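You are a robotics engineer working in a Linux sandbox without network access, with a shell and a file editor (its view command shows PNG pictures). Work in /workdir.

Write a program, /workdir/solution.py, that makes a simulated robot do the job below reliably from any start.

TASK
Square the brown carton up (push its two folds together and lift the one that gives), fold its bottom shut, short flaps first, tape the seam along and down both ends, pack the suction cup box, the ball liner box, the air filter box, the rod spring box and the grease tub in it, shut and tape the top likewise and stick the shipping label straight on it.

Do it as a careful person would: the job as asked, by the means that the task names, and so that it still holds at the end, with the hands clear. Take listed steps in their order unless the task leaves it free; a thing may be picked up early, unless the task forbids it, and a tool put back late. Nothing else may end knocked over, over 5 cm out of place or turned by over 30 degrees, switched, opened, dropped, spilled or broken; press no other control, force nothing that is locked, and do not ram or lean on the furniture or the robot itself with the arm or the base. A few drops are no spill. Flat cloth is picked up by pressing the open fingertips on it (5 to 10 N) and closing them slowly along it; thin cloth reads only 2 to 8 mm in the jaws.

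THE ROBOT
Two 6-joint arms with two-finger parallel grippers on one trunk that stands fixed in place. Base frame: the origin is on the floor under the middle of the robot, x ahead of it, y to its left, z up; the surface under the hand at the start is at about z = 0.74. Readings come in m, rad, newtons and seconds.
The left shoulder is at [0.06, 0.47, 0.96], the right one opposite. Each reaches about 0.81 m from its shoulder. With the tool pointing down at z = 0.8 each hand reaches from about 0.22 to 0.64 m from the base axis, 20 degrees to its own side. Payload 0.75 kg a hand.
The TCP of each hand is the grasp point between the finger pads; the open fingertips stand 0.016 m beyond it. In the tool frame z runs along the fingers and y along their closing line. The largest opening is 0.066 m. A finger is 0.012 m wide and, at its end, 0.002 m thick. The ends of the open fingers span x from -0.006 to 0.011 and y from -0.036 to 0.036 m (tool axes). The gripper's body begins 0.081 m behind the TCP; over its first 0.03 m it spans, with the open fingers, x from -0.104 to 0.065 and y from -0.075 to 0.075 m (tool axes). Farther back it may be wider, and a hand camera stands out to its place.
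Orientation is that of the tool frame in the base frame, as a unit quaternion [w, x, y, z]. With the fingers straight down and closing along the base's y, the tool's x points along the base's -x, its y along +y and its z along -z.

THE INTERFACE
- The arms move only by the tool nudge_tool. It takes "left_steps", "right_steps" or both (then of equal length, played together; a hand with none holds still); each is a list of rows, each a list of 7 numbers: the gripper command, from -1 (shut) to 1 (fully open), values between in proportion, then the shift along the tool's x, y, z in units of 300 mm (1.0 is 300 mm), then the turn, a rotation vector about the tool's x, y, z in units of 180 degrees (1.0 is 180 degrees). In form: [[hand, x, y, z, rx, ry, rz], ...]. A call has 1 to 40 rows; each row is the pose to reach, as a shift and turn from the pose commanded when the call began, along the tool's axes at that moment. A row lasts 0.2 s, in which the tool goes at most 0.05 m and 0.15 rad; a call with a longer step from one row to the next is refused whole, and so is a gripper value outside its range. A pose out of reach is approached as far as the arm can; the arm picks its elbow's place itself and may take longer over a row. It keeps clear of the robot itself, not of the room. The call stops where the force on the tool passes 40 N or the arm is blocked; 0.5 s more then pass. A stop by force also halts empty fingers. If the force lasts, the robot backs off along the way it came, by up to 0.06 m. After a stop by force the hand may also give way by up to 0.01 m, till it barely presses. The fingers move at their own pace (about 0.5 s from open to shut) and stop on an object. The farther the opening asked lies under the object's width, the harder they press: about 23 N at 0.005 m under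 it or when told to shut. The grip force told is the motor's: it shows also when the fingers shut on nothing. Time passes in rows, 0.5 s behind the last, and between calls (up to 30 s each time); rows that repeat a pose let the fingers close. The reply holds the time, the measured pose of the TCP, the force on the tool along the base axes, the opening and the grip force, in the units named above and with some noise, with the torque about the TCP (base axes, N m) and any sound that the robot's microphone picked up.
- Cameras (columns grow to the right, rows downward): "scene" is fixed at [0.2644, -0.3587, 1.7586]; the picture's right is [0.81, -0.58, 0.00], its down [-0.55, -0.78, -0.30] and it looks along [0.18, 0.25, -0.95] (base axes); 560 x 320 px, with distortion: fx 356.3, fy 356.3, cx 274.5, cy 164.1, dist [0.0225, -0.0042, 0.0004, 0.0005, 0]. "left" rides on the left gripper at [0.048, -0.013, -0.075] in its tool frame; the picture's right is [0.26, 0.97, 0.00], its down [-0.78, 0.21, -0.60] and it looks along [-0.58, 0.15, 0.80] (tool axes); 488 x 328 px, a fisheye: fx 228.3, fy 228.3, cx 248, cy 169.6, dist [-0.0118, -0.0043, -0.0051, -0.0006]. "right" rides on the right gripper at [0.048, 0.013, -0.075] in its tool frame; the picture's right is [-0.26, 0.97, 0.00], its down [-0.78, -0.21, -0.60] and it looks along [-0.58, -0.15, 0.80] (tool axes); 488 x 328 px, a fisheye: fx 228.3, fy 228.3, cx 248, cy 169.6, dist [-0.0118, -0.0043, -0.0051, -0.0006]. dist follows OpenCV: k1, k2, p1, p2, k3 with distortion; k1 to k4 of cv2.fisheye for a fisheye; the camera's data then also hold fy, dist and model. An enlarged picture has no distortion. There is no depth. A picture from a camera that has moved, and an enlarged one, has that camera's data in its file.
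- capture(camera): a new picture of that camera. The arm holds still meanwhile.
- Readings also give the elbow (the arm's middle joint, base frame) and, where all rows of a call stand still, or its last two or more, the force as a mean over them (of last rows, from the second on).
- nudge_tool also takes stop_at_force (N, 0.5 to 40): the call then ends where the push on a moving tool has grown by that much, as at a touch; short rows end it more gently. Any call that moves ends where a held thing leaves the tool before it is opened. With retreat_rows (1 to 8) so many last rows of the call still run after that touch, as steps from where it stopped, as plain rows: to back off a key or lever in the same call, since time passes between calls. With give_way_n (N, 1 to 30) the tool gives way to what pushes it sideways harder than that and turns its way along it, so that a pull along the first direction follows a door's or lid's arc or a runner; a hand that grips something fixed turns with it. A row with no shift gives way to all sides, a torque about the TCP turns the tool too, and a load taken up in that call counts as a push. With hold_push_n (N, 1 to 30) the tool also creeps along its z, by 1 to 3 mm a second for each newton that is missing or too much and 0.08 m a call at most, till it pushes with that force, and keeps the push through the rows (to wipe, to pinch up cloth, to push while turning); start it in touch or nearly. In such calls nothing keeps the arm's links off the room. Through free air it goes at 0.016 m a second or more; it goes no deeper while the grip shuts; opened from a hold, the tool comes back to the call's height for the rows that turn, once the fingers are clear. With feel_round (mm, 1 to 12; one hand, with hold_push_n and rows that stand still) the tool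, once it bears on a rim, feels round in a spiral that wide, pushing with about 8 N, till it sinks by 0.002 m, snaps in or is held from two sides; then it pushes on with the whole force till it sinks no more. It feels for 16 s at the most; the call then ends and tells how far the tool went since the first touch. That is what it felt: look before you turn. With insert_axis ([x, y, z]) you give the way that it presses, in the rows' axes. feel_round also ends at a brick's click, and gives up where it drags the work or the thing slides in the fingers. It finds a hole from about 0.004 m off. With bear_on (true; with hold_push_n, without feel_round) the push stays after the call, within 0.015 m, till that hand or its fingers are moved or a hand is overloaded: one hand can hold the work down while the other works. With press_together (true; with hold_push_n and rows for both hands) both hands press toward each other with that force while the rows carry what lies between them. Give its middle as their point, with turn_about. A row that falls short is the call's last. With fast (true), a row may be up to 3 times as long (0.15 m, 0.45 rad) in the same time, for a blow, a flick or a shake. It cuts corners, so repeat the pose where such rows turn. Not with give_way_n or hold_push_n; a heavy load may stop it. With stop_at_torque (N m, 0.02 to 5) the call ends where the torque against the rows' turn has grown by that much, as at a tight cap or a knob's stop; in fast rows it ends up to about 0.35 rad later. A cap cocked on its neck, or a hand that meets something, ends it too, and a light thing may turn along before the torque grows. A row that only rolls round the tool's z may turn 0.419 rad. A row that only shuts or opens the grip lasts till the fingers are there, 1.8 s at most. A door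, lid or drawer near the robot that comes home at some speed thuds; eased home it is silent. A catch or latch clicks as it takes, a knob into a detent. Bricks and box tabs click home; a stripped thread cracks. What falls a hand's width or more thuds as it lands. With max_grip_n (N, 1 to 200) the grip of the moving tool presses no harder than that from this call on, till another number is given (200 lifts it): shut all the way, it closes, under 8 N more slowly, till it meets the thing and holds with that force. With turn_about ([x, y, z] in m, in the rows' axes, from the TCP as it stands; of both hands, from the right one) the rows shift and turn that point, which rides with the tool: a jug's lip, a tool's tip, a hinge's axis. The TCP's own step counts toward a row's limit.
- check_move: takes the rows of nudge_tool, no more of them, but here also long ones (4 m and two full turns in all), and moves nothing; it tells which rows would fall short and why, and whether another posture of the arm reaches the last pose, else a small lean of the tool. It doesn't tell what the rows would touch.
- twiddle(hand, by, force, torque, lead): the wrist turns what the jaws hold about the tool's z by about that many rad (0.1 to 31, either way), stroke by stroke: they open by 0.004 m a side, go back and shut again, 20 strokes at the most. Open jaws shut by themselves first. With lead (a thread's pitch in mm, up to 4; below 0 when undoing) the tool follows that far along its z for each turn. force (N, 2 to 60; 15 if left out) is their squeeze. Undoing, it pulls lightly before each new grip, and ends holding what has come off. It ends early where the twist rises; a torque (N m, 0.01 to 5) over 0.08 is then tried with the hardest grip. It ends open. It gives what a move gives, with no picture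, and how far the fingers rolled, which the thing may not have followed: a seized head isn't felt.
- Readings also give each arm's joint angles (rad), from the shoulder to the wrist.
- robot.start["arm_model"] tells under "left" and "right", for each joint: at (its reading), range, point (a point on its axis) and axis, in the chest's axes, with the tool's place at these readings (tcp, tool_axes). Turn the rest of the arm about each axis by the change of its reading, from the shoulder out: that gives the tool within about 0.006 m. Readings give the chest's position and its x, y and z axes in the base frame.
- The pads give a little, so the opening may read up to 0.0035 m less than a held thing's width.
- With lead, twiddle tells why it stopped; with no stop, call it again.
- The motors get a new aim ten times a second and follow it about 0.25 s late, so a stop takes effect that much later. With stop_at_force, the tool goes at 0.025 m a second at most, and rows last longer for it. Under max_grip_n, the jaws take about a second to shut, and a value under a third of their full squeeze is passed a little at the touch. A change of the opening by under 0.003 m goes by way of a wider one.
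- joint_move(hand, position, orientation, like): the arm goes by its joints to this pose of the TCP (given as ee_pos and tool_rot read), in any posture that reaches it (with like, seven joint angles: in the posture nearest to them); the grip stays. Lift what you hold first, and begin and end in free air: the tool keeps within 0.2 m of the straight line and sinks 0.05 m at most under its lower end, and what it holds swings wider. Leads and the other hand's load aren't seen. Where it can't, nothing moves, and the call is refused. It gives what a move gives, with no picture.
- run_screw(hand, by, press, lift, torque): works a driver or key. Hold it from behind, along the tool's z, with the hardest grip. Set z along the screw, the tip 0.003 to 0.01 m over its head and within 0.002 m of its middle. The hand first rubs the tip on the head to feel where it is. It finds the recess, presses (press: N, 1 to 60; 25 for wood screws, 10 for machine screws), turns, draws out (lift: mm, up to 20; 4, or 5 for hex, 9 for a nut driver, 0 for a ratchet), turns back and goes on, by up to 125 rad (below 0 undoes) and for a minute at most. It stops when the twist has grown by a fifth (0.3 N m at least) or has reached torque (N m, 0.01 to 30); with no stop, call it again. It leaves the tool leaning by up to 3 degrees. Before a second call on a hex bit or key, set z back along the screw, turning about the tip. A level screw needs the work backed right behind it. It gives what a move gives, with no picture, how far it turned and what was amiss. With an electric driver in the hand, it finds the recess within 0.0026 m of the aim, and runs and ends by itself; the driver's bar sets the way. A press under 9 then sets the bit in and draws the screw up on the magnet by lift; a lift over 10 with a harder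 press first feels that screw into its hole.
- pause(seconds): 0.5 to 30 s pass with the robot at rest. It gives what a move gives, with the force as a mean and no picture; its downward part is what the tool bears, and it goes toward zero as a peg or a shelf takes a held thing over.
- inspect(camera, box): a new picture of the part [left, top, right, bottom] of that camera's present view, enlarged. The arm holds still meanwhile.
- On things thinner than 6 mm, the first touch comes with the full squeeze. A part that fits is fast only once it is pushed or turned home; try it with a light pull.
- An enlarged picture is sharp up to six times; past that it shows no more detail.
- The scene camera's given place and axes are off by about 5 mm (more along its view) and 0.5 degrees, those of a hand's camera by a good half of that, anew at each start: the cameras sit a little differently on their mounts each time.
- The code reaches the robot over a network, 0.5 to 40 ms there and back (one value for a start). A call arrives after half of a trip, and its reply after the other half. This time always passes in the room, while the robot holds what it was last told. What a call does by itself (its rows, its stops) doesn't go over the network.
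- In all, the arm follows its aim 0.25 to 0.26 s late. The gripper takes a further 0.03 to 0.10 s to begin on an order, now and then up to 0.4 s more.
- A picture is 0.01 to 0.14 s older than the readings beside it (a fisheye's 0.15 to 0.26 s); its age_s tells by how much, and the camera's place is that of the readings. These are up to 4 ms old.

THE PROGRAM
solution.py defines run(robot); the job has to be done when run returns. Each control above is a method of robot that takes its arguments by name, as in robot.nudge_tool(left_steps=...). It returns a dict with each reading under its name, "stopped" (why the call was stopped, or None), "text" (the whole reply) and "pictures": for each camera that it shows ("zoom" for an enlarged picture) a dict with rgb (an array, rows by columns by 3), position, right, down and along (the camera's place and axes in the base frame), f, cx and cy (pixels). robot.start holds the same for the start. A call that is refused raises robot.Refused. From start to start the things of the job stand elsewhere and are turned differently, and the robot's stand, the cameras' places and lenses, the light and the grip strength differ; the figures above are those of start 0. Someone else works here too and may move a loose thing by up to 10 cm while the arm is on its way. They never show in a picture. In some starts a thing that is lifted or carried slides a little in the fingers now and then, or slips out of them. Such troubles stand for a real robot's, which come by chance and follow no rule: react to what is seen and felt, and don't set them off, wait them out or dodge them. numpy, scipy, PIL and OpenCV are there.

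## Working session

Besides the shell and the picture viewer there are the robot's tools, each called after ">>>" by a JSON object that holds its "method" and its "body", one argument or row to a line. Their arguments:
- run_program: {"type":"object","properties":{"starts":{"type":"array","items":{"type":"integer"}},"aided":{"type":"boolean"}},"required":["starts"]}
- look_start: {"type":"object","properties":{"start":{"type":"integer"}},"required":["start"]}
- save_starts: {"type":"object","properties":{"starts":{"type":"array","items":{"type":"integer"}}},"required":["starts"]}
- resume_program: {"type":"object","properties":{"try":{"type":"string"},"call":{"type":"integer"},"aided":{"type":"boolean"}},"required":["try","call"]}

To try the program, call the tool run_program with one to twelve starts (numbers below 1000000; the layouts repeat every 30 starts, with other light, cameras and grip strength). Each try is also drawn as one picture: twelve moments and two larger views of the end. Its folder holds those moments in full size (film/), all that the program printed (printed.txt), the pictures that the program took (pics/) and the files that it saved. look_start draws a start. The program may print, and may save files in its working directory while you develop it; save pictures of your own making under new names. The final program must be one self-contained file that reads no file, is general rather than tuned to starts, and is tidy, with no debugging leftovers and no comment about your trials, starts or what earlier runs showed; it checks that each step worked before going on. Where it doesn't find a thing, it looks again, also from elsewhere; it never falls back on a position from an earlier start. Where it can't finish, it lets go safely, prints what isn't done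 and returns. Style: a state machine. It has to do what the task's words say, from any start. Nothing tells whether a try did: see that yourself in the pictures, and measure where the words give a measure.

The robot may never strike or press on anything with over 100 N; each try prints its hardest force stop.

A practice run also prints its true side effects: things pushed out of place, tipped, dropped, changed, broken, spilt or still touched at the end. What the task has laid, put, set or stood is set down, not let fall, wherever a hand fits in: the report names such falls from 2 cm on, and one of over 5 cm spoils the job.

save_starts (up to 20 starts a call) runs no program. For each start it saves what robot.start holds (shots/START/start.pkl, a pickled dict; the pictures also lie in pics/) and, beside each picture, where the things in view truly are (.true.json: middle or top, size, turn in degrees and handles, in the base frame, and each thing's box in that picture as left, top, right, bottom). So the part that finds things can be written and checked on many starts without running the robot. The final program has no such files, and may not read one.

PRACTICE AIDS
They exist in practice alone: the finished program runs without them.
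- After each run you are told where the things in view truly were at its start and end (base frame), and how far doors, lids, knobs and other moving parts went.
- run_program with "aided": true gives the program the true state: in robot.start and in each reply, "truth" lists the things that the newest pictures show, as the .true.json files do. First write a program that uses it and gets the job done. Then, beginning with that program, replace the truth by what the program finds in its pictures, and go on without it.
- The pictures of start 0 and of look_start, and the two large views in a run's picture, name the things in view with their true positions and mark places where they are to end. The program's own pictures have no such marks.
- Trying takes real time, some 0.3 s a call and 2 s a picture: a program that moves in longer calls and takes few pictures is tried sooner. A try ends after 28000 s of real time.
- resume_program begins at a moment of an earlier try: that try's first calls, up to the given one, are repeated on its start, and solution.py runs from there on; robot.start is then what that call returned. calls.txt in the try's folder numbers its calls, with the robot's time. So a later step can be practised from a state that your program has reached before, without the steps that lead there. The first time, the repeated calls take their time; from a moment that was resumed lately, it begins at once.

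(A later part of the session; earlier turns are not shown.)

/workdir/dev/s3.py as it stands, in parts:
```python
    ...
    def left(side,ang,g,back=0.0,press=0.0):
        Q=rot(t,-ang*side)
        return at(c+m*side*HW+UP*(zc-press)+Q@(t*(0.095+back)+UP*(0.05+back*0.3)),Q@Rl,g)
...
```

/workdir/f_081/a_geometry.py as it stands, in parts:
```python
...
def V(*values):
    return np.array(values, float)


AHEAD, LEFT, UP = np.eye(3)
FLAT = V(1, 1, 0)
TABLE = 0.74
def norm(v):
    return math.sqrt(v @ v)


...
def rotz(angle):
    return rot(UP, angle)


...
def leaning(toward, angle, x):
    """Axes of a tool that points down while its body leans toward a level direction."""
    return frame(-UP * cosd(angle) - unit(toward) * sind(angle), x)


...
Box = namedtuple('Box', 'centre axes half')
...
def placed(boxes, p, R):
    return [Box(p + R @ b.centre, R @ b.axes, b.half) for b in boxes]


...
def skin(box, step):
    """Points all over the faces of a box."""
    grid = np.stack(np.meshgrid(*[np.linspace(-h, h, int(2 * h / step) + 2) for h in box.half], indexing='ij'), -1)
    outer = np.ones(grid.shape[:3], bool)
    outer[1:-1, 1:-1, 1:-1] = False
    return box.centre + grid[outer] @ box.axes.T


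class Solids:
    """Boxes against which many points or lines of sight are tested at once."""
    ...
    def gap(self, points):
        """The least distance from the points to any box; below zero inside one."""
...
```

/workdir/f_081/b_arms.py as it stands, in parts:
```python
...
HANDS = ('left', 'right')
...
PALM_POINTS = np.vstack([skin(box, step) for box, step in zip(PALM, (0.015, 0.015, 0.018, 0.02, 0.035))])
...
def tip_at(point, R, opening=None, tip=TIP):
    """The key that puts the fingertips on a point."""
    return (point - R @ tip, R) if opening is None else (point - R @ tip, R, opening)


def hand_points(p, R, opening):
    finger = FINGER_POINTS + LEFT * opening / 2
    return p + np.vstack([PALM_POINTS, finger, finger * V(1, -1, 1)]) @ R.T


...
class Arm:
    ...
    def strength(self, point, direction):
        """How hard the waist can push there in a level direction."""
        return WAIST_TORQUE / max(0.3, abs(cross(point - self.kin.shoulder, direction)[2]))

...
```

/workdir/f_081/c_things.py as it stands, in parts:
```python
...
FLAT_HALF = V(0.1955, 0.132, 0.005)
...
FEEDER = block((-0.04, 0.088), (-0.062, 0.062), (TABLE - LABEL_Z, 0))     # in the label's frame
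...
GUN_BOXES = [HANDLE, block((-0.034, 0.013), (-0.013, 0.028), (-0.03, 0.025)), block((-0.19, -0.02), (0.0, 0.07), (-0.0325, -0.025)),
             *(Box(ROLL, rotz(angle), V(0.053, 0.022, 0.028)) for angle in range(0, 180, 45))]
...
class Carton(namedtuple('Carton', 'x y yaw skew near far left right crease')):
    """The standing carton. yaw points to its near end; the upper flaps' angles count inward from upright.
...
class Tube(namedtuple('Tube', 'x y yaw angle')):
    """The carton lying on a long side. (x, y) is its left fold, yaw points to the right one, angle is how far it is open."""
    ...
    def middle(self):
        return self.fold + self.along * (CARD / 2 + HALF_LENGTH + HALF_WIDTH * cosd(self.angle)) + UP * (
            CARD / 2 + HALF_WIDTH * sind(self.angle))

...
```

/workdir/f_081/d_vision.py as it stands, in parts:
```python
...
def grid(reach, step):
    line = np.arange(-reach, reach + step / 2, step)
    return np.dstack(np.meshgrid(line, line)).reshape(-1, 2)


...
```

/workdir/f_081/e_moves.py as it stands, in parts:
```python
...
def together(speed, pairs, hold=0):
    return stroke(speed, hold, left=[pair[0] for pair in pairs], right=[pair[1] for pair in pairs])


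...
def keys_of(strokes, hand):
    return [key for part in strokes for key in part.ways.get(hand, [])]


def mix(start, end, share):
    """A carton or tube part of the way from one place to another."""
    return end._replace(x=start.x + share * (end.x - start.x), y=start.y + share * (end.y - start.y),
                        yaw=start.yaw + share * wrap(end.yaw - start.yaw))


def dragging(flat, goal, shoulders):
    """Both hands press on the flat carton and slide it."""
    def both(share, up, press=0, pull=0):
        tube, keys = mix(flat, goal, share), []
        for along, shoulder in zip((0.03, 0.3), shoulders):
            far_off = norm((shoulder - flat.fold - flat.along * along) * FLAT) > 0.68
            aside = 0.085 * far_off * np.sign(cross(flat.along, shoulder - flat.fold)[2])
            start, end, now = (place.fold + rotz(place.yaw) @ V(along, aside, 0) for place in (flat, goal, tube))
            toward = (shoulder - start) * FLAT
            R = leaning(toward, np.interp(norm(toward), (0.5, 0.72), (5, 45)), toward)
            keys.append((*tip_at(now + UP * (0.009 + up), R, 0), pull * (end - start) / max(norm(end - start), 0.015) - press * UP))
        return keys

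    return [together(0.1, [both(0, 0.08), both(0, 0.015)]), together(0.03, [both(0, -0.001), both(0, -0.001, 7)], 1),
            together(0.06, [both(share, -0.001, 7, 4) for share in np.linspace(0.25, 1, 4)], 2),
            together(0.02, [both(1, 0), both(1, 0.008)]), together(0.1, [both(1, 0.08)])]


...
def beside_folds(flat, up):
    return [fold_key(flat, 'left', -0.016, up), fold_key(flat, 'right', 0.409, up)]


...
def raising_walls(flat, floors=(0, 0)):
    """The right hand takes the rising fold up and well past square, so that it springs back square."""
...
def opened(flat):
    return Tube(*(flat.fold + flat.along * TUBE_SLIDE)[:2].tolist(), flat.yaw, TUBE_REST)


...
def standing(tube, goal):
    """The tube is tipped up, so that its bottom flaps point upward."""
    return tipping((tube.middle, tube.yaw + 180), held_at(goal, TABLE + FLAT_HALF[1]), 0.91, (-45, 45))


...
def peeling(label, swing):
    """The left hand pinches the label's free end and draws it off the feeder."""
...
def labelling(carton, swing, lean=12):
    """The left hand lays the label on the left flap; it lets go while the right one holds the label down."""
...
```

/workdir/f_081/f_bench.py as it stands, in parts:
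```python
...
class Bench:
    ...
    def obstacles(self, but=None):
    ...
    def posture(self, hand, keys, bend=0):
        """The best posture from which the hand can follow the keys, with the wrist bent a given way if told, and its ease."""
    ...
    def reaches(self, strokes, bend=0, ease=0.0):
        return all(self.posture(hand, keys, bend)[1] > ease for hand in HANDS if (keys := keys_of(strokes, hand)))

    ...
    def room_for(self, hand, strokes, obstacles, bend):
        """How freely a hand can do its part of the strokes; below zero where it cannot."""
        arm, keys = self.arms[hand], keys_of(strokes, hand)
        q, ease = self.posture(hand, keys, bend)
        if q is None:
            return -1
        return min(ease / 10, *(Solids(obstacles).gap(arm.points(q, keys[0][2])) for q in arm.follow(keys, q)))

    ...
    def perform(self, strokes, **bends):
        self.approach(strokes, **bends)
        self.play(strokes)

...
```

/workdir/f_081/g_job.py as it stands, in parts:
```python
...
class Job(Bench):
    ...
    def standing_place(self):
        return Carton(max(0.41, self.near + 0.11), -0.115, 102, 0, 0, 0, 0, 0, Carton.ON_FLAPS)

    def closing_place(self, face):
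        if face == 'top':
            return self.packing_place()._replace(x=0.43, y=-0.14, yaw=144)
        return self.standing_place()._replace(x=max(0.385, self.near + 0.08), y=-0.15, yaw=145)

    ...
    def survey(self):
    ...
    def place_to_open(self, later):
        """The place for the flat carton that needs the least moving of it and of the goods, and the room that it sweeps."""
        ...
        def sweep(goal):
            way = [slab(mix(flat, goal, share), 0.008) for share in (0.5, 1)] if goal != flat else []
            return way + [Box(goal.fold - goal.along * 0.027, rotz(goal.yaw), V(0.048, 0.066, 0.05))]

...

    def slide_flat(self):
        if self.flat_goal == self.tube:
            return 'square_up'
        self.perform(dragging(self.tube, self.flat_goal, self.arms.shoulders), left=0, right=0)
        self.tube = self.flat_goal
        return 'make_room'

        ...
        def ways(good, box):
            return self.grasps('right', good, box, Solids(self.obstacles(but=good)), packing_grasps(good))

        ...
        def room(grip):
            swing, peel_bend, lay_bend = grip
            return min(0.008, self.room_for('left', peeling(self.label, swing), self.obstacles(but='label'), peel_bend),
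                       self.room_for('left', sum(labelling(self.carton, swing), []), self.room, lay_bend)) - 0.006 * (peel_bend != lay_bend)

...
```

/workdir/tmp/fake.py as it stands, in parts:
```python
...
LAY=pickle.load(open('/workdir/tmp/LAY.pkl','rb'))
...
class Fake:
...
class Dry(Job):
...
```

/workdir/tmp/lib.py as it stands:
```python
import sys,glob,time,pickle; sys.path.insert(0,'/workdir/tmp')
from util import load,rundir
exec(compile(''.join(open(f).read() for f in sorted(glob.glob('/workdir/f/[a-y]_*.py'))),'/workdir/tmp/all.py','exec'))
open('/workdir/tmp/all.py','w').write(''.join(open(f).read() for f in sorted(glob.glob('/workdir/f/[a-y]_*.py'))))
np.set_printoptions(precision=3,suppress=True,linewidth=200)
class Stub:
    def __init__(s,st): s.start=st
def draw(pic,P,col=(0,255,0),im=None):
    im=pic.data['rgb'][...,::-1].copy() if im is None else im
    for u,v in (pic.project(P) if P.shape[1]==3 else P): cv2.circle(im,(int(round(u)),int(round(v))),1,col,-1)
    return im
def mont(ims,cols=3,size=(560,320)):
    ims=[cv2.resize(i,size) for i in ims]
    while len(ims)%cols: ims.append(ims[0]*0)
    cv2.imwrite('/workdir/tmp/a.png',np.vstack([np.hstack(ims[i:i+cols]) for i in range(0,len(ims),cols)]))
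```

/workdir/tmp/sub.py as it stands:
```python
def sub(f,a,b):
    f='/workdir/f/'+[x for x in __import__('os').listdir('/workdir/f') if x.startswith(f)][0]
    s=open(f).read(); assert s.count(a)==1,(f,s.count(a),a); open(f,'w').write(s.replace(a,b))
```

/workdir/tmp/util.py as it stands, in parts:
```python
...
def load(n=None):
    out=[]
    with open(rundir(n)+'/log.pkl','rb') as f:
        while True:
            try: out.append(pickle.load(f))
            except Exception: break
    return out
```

View /workdir/tmp/v_c.png

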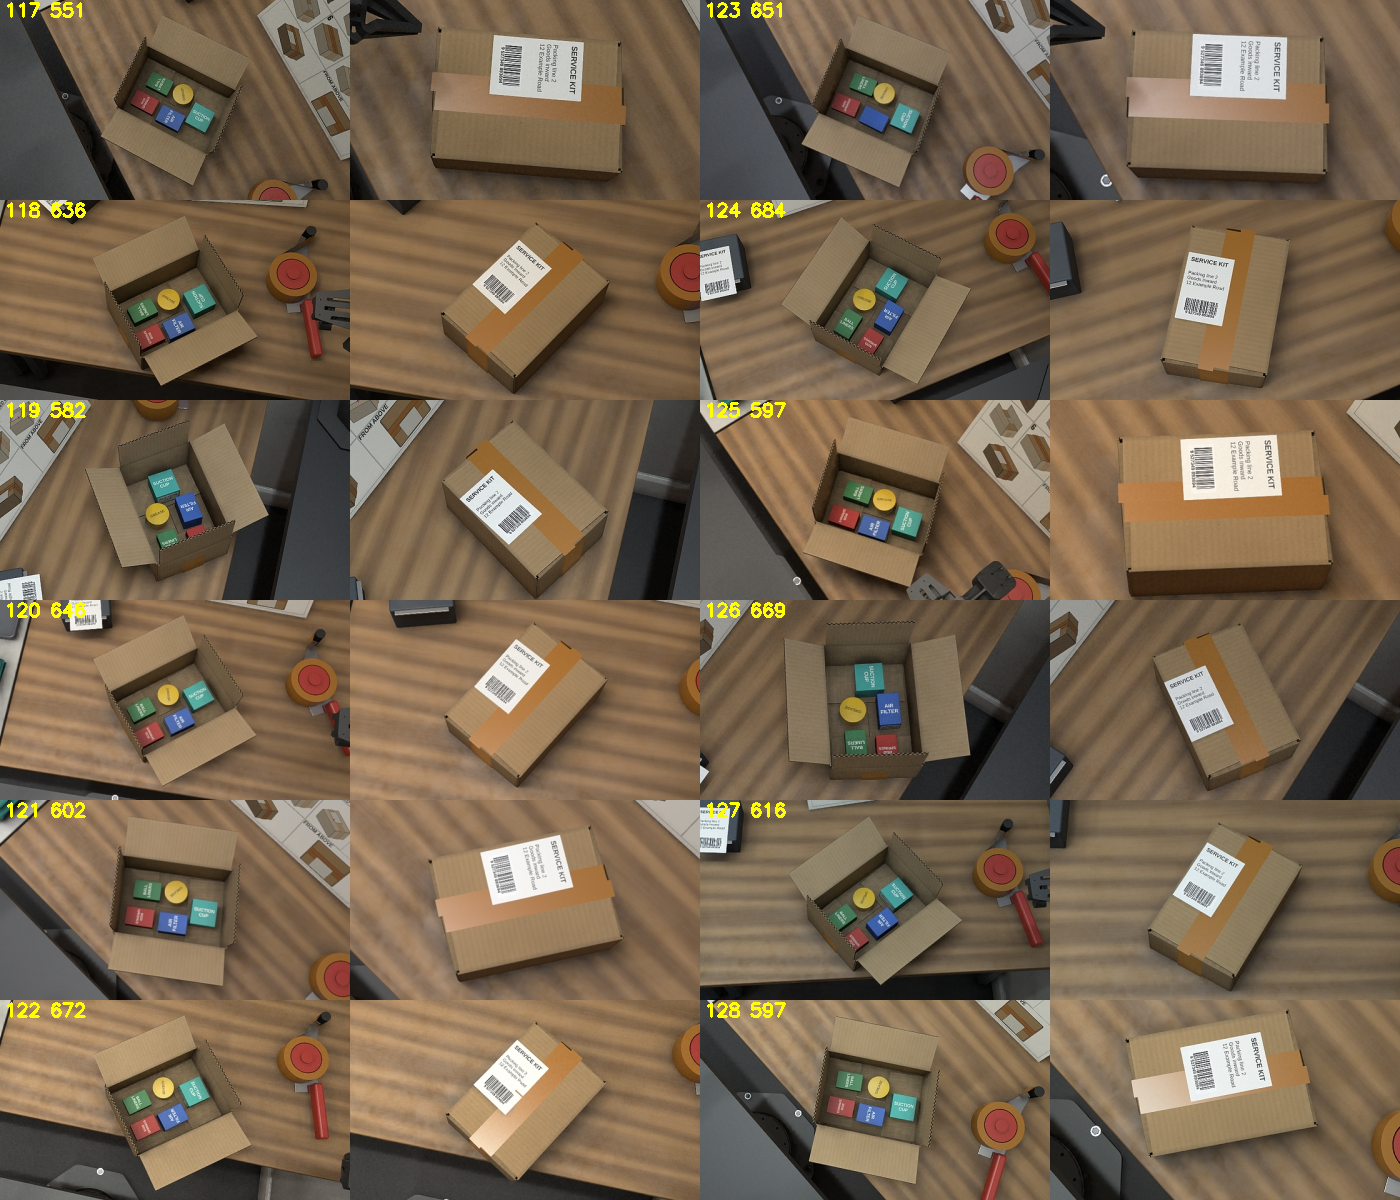

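```bash
cd /workdir; cat > tmp/v3.py <<'EOF'
import glob,os,cv2,numpy as np
rows=[]
for s,lo,hi in ((123,540,600),(118,520,600),(122,590,650)):
    d=f'runs/081_start{s}'
    P=[p for p in sorted((int(os.path.basename(f).split('_')[0]),os.path.basename(f).split('_')[1][:-4],f) for f in glob.glob(d+'/pics/*.png')) if lo<=p[0]<=hi]
    ims=[]
    for p in P[:12]:
        im=cv2.resize(cv2.imread(p[2]),(230,140),interpolation=cv2.INTER_AREA); cv2.putText(im,f'{s} {p[0]}',(4,16),0,0.55,(0,255,255),2); ims.append(im)
    ims+=[np.zeros_like(ims[0])]*(12-len(ims)); rows+=[np.hstack(ims[:6]),np.hstack(ims[6:])]
cv2.imwrite('tmp/v_s.png',np.vstack(rows))
EOF
python3 tmp/v3.py; cd tmp; python3 - <<'EOF'
import pickle,numpy as np
np.set_printoptions(precision=3,suppress=True)
L=pickle.load(open('LAY.pkl','rb'))
print({k:v for k,v in L[24].items() if k!='room'}); print(L[24]['room'][-1])
print([(n,round(L[n]['near'],2),round(L[n]['left'],2)) for n in range(30)])
EOF
timeout 60 python3 fake.py 24; ls ../shots/24 ../shots/24/pics
```

```text
{'flat': (np.float64(0.34404018715810775), np.float64(-0.22875784720453538), -55.0, 2), 'gun': (array([ 0.733, -0.747,  0.772]), array([[ 0.996, -0.092,  0.   ],
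       [ 0.092,  0.996,  0.   ],
       [ 0.   ,  0.   ,  1.   ]])), 'near': np.float64(0.28500000000000014), 'left': np.float64(0.08999999999999969), 'goods': {'suction cup box': (0.427, -0.001, 66.0), 'ball liner box': (0.331, -0.071, 147.0), 'air filter box': (0.526, -0.106, 209.0), 'rod spring box': (0.622, -0.216, 252.0), 'grease tub': (0.521, 0.021, -35.0)}, 'label': (0.636, -0.057, 20.0)}
(array([ 0.929, -0.389,  0.838]), array([[ 0.766, -0.035, -0.642],
       [ 0.027,  0.999, -0.022],
       [ 0.643,  0.   ,  0.766]]), array([0.205, 0.255, 0.045]))
[(0, np.float64(0.22), np.float64(0.23)), (1, np.float64(0.21), np.float64(0.24)), (2, np.float64(0.33), np.float64(0.29)), (3, np.float64(0.27), np.float64(0.27)), (4, np.float64(0.22), np.float64(0.23)), (5, np.float64(0.22), np.float64(0.24)), (6, np.float64(0.28), np.float64(0.27)), (7, np.float64(0.28), np.float64(0.2)), (8, np.float64(0.26), np.float64(0.27)), (9, np.float64(0.22), np.float64(0.28)), (10, np.float64(0.27), np.float64(0.29)), (11, np.float64(0.25), np.float64(0.28)), (12, np.float64(0.21), np.float64(0.24)), (13, np.float64(0.27), np.float64(0.24)), (14, np.float64(0.21), np.float64(0.24)), (15, np.float64(0.21), np.float64(0.23)), (16, np.float64(0.27), np.float64(0.28)), (17, np.float64(0.28), np.float64(0.3)), (18, np.float64(0.27), np.float64(0.29)), (19, np.float64(0.22), np.float64(0.28)), (20, np.float64(0.27), np.float64(0.29)), (21, np.float64(0.22), np.float64(0.31)), (22, np.float64(0.27), np.float64(0.28)), (23, np.float64(0.22), np.float64(0.22)), (24, np.float64(0.29), np.float64(0.09)), (25, np.float64(0.28), np.float64(0.23)), (26, np.float64(0.26), np.float64(0.24)), (27, np.float64(0.21), np.float64(0.24)), (28, np.float64(0.27), np.float64(0.28)), (29, np.float64(0.28), np.float64(0.28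))]
--- 24 make_room: there is no place to open the carton
Not done: the job stopped at "make_room", at the carton's bottom with 0 goods packed.
   t 154  | cpu {} 6
../shots/24:
pics
start.pkl

../shots/24/pics:
000_left.json
000_left.png
000_left.true.json
000_right.json
000_right.png
000_right.true.json
000_scene.json
000_scene.png
000_scene.true.json
```

View /workdir/tmp/v_s.png

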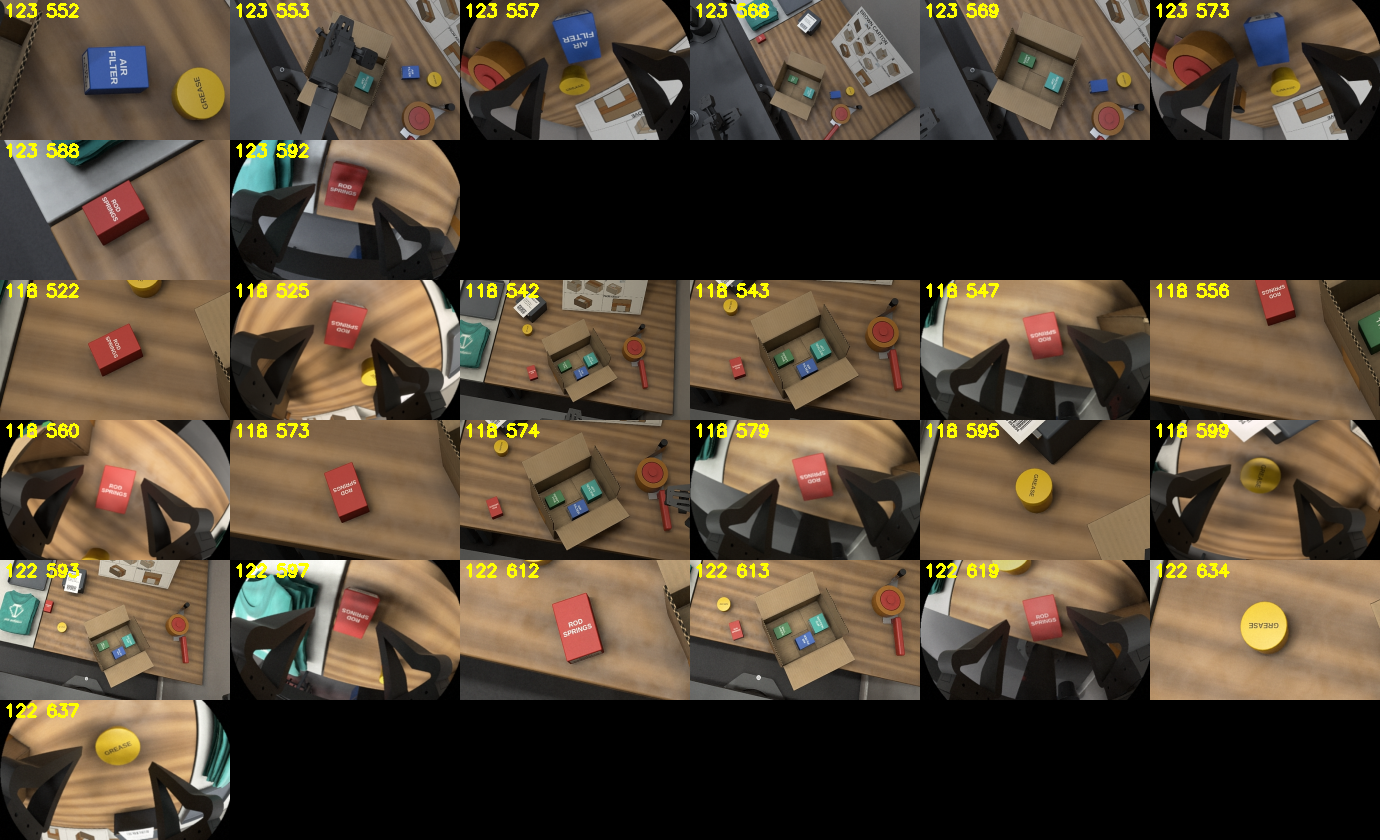

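View /workdir/shots/24/pics/000_scene.png

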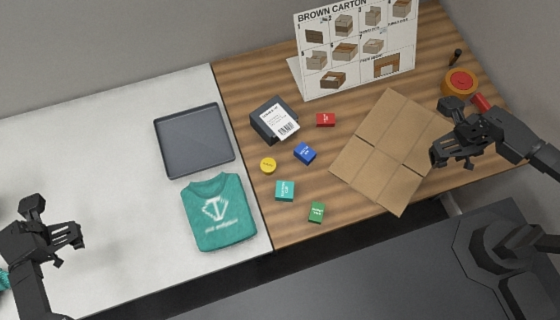

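```bash
cd /workdir/tmp; cat > e5.py <<'EOF'
from sub import sub
sub('g_','''    def place_to_open(self, later):
        """The place for the flat carton that needs the least moving of it and of the goods, and the room that it sweeps."""
''','''    def place_to_open(self, later, farthest=0.12):
        """The place for the flat carton that needs the least moving of it and of the goods, and the room that it sweeps."""
''')
sub('g_','itertools.product(grid(0.12, 0.015), range(-45, 46, 5))','itertools.product(grid(farthest, farthest / 8), range(-45, 46, 5))')
sub('g_','''        if not found:
            self.push_wanted -= 2
''','''        if not found and farthest < 0.2:
            return self.place_to_open(later, 0.24)
        if not found:
            self.push_wanted -= 2
''')
EOF
python3 e5.py; cat > t5.py <<'EOF'
from fake import *
import collections
L=LAY[24]; room=[Box(*b) for b in L['room']]; lib.fit_room=lambda p:(L['near'],L['left'],room)
F=Fake(24); J=Dry(F); J.L=L; J.log=[]; J.cpu={}; F.job=J; J.state='x'; J.survey(); J.extra=[]
flat=J.tube; gun=placed(GUN_BOXES,*J.gun); feeder=placed([FEEDER],*J.label[:2])+[J.label]; fixed=Solids(J.room[2:]+feeder+gun)
def rim(tube): return skin(Box(tube.middle,rotz(tube.yaw),FLAT_HALF*FLAT),0.04)+UP*0.004
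print('drag in place',J.reaches(dragging(flat,flat,J.arms.shoulders)),[J.posture(h,keys_of(dragging(flat,flat,J.arms.shoulders),h))[1] for h in HANDS])
C=collections.Counter()
for x,y,yaw in itertools.product((.36,.39,.42,.45),(-.06,-.03,0,.03,.06),(-100,-90,-80,-70,-62)):
    g=Tube(x,y,yaw,2); l,r=(hand_points(*k[:3]) for k in beside_folds(g,0))
    t=dict(strength=J.strength(g)>=19.2,elbow=min(Solids(feeder).gap(l)-.014,Solids(gun).gap(r))>.012,rim=fixed.gap(rim(g))>.006,near=min(g.x,(g.fold+g.along*.4)[0])>J.near+.07)
    if all(t.values()):
        t['sq']=J.reaches([together(0,[beside_folds(g,0)])]+raising_walls(g)); t['st']=J.reaches(standing(opened(g),J.standing_place())); t['drag']=J.reaches(dragging(flat,g,J.arms.shoulders))
        print(x,y,yaw,{k:bool(v) for k,v in t.items() if k in('sq','st','drag')},round(J.strength(g),1))
    C.update(k for k,v in t.items() if not v)
print(C)
EOF
(timeout 80 python3 fake.py 24 > d24.txt 2>&1 &); timeout 60 python3 t5.py; sleep 8; cat d24.txt
```

```text
drag in place False [-1, 0.5]
0.36 -0.06 -90 {'sq': True, 'st': True, 'drag': False} 31.0
0.36 -0.06 -80 {'sq': True, 'st': False, 'drag': False} 25.4
0.36 -0.06 -70 {'sq': True, 'st': False, 'drag': False} 22.0
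0.36 -0.06 -62 {'sq': False, 'st': False, 'drag': False} 20.3
0.36 -0.03 -90 {'sq': True, 'st': True, 'drag': False} 31.0
0.36 -0.03 -80 {'sq': True, 'st': True, 'drag': False} 25.0
0.36 -0.03 -70 {'sq': True, 'st': False, 'drag': False} 21.5
0.36 -0.03 -62 {'sq': False, 'st': False, 'drag': False} 19.7
0.36 0 -90 {'sq': True, 'st': True, 'drag': False} 31.0
0.36 0 -80 {'sq': True, 'st': True, 'drag': False} 24.7
0.36 0 -70 {'sq': True, 'st': True, 'drag': False} 21.0
0.36 0.03 -90 {'sq': True, 'st': True, 'drag': False} 31.0
0.36 0.03 -80 {'sq': True, 'st': True, 'drag': False} 24.3
0.36 0.03 -70 {'sq': True, 'st': True, 'drag': False} 20.5
0.36 0.06 -90 {'sq': True, 'st': True, 'drag': False} 31.0
0.36 0.06 -80 {'sq': True, 'st': True, 'drag': False} 24.0
0.36 0.06 -70 {'sq': True, 'st': True, 'drag': False} 20.1
0.39 -0.06 -90 {'sq': False, 'st': True, 'drag': False} 28.2
0.39 -0.06 -80 {'sq': False, 'st': False, 'drag': False} 23.5
0.39 -0.06 -70 {'sq': True, 'st': False, 'drag': False} 20.6
0.39 -0.06 -62 {'sq': False, 'st': False, 'drag': False} 19.2
0.39 -0.03 -90 {'sq': True, 'st': True, 'drag': False} 28.2
0.39 -0.03 -80 {'sq': True, 'st': True, 'drag': False} 23.2
0.39 -0.03 -70 {'sq': True, 'st': True, 'drag': False} 20.2
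0.39 0 -90 {'sq': True, 'st': True, 'drag': False} 28.2
0.39 0 -80 {'sq': True, 'st': True, 'drag': False} 22.9
0.39 0 -70 {'sq': True, 'st': True, 'drag': False} 19.7
0.39 0.03 -90 {'sq': True, 'st': True, 'drag': False} 28.2
0.39 0.03 -80 {'sq': True, 'st': True, 'drag': False} 22.6
0.39 0.03 -70 {'sq': True, 'st': True, 'drag': False} 19.3
0.39 0.06 -90 {'sq': True, 'st': True, 'drag': False} 28.2
0.39 0.06 -80 {'sq': True, 'st': True, 'drag': False} 22.3
0.42 -0.06 -90 {'sq': False, 'st': True, 'drag': False} 25.8
0.42 -0.06 -80 {'sq': False, 'st': False, 'drag': False} 21.8
0.42 -0.06 -70 {'sq': False, 'st': False, 'drag': False} 19.4
0.42 -0.03 -90 {'sq': False, 'st': True, 'drag': False} 25.8
0.42 -0.03 -80 {'sq': True, 'st': True, 'drag': False} 21.6
0.42 0 -90 {'sq': True, 'st': True, 'drag': False} 25.8
0.42 0 -80 {'sq': True, 'st': True, 'drag': False} 21.3
0.42 0.03 -90 {'sq': True, 'st': True, 'drag': False} 25.8
0.42 0.03 -80 {'sq': True, 'st': True, 'drag': False} 21.1
0.42 0.06 -90 {'sq': True, 'st': True, 'drag': False} 25.8
0.42 0.06 -80 {'sq': True, 'st': True, 'drag': False} 20.8
0.45 -0.06 -100 {'sq': False, 'st': True, 'drag': False} 19.5
0.45 -0.06 -90 {'sq': False, 'st': False, 'drag': False} 23.8
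0.45 -0.06 -80 {'sq': False, 'st': False, 'drag': False} 20.4
0.45 -0.03 -100 {'sq': False, 'st': True, 'drag': False} 19.7
0.45 0 -90 {'sq': False, 'st': True, 'drag': False} 23.8
0.45 0.03 -100 {'sq': True, 'st': True, 'drag': False} 20.2
0.45 0.06 -100 {'sq': True, 'st': True, 'drag': False} 20.4
Counter({'drag': 50, 'strength': 27, 'rim': 27, 'near': 15, 'sq': 14, 'st': 12})
--- 24 make_room: there is no place to open the carton
Not done: the job stopped at "make_room", at the carton's bottom with 0 goods packed.
   t 154  | cpu {'make_room': 5} 8
```

```bash
cd /workdir/tmp; cat > e6.py <<'EOF'
from sub import sub
sub('e_','np.interp(norm(toward), (0.5, 0.72), (5, 45))','np.interp(norm(toward), (0.5, 0.72, 0.77), (5, 45, 62))')
sub('e_','aside = 0.085 * far_off *','aside = 0.1 * far_off *')
EOF
python3 e6.py; (timeout 100 python3 fake.py 24 > d24.txt 2>&1 &); timeout 60 python3 t5.py | grep -v "'drag': False" | head -12; python3 - <<'EOF'
import pickle,numpy as np
L=pickle.load(open('LAY.pkl','rb'))
out=[]
for n in range(30):
    x,y,w,_=L[n]['flat']; a=np.array([np.cos(np.radians(w)),np.sin(np.radians(w))]); f=np.array([x,y])
    out.append((n,round(float(np.linalg.norm(f+0.03*a-[0.06,0.47])),2),round(float(np.linalg.norm(f+0.3*a-[0.06,-0.47])),2)))
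print(sorted(out,key=lambda o:-max(o[1:]))[:5])
EOF
sleep 10; cat d24.txt
```

```text
drag in place False [-1, 0.5]
Counter({'drag': 50, 'strength': 27, 'rim': 27, 'near': 15, 'sq': 14, 'st': 12})
[(24, 0.78, 0.46), (16, 0.72, 0.37), (26, 0.68, 0.42), (12, 0.66, 0.35), (23, 0.66, 0.45)]
--- 24 make_room: there is no place to open the carton
Not done: the job stopped at "make_room", at the carton's bottom with 0 goods packed.
   t 154  | cpu {'make_room': 5} 8
```

```bash
cd /workdir/tmp; cat > t6.py <<'EOF'
from fake import *
L=LAY[24]; room=[Box(*b) for b in L['room']]; lib.fit_room=lambda p:(L['near'],L['left'],room)
F=Fake(24); J=Dry(F); J.L=L; J.log=[]; J.cpu={}; F.job=J; J.state='x'; J.survey(); J.extra=[]
flat=J.tube; sh=J.arms.shoulders[0]; print(sh,J.arms.left.kin.hand,J.arms.left.kin.fore,norm(J.arms.left.kin.upper))
for along,aside in ((.03,.085),(.03,.11),(.02,.11)):
    s=flat.fold+rotz(flat.yaw)@V(along,aside,0); t=(sh-s)*FLAT; row=[]
    for lean in (45,52,58,64,70,76):
        R=leaning(t,lean,t); keys=[tip_at(s+UP*(0.009+u),R,0) for u in (.08,0)]
        q,e=J.posture('left',keys); row.append((lean,round(e,2),round(hand_points(*keys[1])[:,2].min()-TABLE,3),round(np.sort(hand_points(*keys[1])[:len(PALM_POINTS),2])[0]-TABLE,3)))
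    print(along,aside,round(norm(t),3),row)
EOF
python3 t6.py
```

```text
[0.06 0.47 0.96] 0.19968495186167634 0.2999707319056311 0.30584080814144926
0.03 0.085 0.77 [(45, -1, np.float64(0.007), np.float64(0.028)), (52, -1, np.float64(0.006), np.float64(0.015)), (58, -1, np.float64(0.004), np.float64(0.004)), (64, -1, np.float64(-0.007), np.float64(-0.007)), (70, -1, np.float64(-0.017), np.float64(-0.017)), (76, -1, np.float64(-0.028), np.float64(-0.028))]
0.03 0.11 0.768 [(45, -1, np.float64(0.007), np.float64(0.028)), (52, -1, np.float64(0.006), np.float64(0.015)), (58, -1, np.float64(0.004), np.float64(0.004)), (64, -1, np.float64(-0.007), np.float64(-0.007)), (70, -1, np.float64(-0.017), np.float64(-0.017)), (76, -1, np.float64(-0.028), np.float64(-0.028))]
0.02 0.11 0.758 [(45, -1, np.float64(0.007), np.float64(0.028)), (52, -1, np.float64(0.006), np.float64(0.015)), (58, -1, np.float64(0.004), np.float64(0.004)), (64, -1, np.float64(-0.007), np.float64(-0.007)), (70, -1, np.float64(-0.017), np.float64(-0.017)), (76, -1, np.float64(-0.028), np.float64(-0.028))]
```

```bash
cd /workdir/tmp; cp ../f_081/e_moves.py ../f/e_moves.py; cat > e7.py <<'EOF'
from sub import sub
sub('e_','''def dragging(flat, goal, shoulders):
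    """Both hands press on the flat carton and slide it."""
    def both(share, up, press=0, pull=0):
        tube, keys = mix(flat, goal, share), []
        for along, shoulder in zip((0.03, 0.3), shoulders):
''','''def dragging(flat, goal, shoulders, alone=False):
    """Both hands press on the flat carton and slide it, or the right hand alone does so by its middle."""
    def both(share, up, press=0, pull=0):
        tube, keys = mix(flat, goal, share), []
        for along, shoulder in zip((0.03, 0.19 if alone else 0.3), shoulders):
''')
sub('e_','''    return [together(0.1, [both(0, 0.08), both(0, 0.015)]), together(0.03, [both(0, -0.001), both(0, -0.001, 7)], 1),
            together(0.06, [both(share, -0.001, 7, 4) for share in np.linspace(0.25, 1, 4)], 2),
            together(0.02, [both(1, 0), both(1, 0.008)]), together(0.1, [both(1, 0.08)])]
''','''    strokes = [together(0.1, [both(0, 0.08), both(0, 0.015)]), together(0.03, [both(0, -0.001), both(0, -0.001, 7)], 1),
               together(0.06, [both(share, -0.001, 7, 4) for share in np.linspace(0.25, 1, 4)], 2),
               together(0.02, [both(1, 0), both(1, 0.008)]), together(0.1, [both(1, 0.08)])]
    return [part._replace(ways={'right': part.ways['right']}) for part in strokes] if alone else strokes
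''')
sub('g_','''        if not found and farthest < 0.2:
''','''        if not found and self.beyond_left_hand():
            goal = flat._replace(y=flat.y + 0.09)
            return goal, sweep(goal)
        if not found and farthest < 0.2:
''')
sub('g_','''    def slide_flat(self):
        if self.flat_goal == self.tube:
            return 'square_up'
        self.perform(dragging(self.tube, self.flat_goal, self.arms.shoulders), left=0, right=0)
''','''    def beyond_left_hand(self):
        """Whether the flat carton lies so far off that the right hand has to slide it over first."""
        return self.posture('left', keys_of(dragging(self.tube, self.tube, self.arms.shoulders), 'left'))[0] is None

    def slide_flat(self):
        if self.flat_goal == self.tube:
            return 'square_up'
        strokes = dragging(self.tube, self.flat_goal, self.arms.shoulders, self.beyond_left_hand())
        self.perform(strokes, **dict.fromkeys(strokes[0].ways, 0))
''')
EOF
python3 e7.py; sed -i 's/    TRIES=1$/    TRIES=int(os.environ.get("TR",1))/' fake.py; timeout 150 python3 fake.py 24
```

```text
--- 24 take_label: the work is out of the left hand's reach
Not done: the job stopped at "take_label", at the carton's top with 5 goods packed.
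   t 1142 teal:r-15/0 green:r0/0 blue:r-15/0 red:r15/0 yellow:r-30/0 slide[0 9]0 slide[0 9]-15 way(0, 55) way(0, 55) way(0, 55) way(0, 55) | cpu {'make_room': 11, 'pack': 3} 30
    lay_on_side.room.l=-14 set_upright.room.l=-12
```

```bash
cd /workdir/tmp; cat > e8.py <<'EOF'
from sub import sub
sub('g_','''        return Carton(max(0.41, self.near + 0.11), -0.115, 102, 0, 0, 0, 0, 0, Carton.ON_FLAPS)
''','''        y = float(np.interp(self.left, (0.09, 0.17), (-0.145, -0.115)))
        return Carton(max(0.41, self.near + 0.11), y, 102, 0, 0, 0, 0, 0, Carton.ON_FLAPS)
''')
sub('g_','''        self.label_grip = swing, bend, _ = max(itertools.product((0, 10, -10, 20, -20, 30, -30, 40), (-1, 1), (-1, 1)), key=room)
''','''        for swings in (0, 10, -10, 20, -20, 30, -30, 40), (48, 56, 64, -40, -48):
            self.label_grip = swing, bend, _ = max(itertools.product(swings, (-1, 1), (-1, 1)), key=room)
            if room(self.label_grip) > -1:
                break
''')
EOF
python3 e8.py; (timeout 150 python3 fake.py 24 > d24.txt 2>&1 &) ; cat > t7.py <<'EOF'
from fake import *
L=LAY[24]; room=[Box(*b) for b in L['room']]; lib.fit_room=lambda p:(L['near'],L['left'],room)
F=Fake(24); J=Dry(F); J.L=L; J.log=[]; J.cpu={}; F.job=J; J.state='x'; J.survey(); J.extra=[]; J.tube=None; J.goods={}
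J.carton=J.closing_place('top')._replace(near=90,far=90,left=90,right=90)
for sw in (-60,-50,-40,30,40,48,56,64,72):
    print(sw,[round(J.room_for('left',peeling(J.label,sw),J.obstacles(but='label'),b),4) for b in (-1,1)],[round(J.room_for('left',sum(labelling(J.carton,sw),[]),J.room,b),4) for b in (-1,1)])
    print('   ',[[J.posture('left',[k],b)[0] is not None for k in keys_of(peeling(J.label,sw),'left')] for b in (0,)])
print(json.load(open('/workdir/shots/24/pics/000_scene.true.json')) if 0 else '')
EOF
python3 t7.py; python3 - <<'EOF'
import json
T=json.load(open('/workdir/shots/24/pics/000_scene.true.json'))
T=T if isinstance(T,list) else T.get('things',T)
for t in T:
    if any(k in t['name'] for k in('shirt','label','tray','gun')): print(t['name'],t.get('centre'),t.get('size'),t.get('yaw'))
EOF
sleep 20; cat d24.txt
```

```text
-60 [-1, -1] [-1, -1]
    [[False, False, False, False, False, False, False]]
-50 [-1, -1] [-1, -1]
    [[False, False, False, False, False, False, False]]
-40 [-1, -1] [-1, -1]
    [[False, False, False, False, False, False, False]]
30 [-1, -1] [-1, np.float64(0.0136)]
    [[True, False, False, False, False, True, True]]
40 [-1, -1] [-1, np.float64(0.0355)]
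    [[True, True, False, False, True, True, True]]
48 [-1, -1] [-1, np.float64(0.0294)]
    [[True, True, False, False, True, True, True]]
56 [-0.0292, -0.0292] [-1, np.float64(0.0216)]
    [[True, True, True, True, True, True, True]]
64 [-1, -1] [-1, np.float64(0.0119)]
    [[True, True, False, False, True, True, True]]
72 [-1, -1] [-1, -1]
    [[True, True, False, False, True, True, True]]

shipping label [0.636, -0.057, 0.815] [0.076, 0.114, 0.0] -70.0
folded teal t-shirt [0.436, 0.21, 0.791] [0.189, 0.229, 0.021] -90.0
--- 24 
```

```bash
cd /workdir; pkill -f fake.py; cp f_081/*.py f/; for s in 117 128; do cmp solution.py runs/081_start$s/solution.py && echo same as tried at $s; done; python3 -m py_compile solution.py && echo compiles; grep -nE "open\(|truth|pickle|imwrite|start ?[0-9]" solution.py | grep -v "place_to_open\|def opened"
```

```text
same as tried at 117
same as tried at 128
compiles
```

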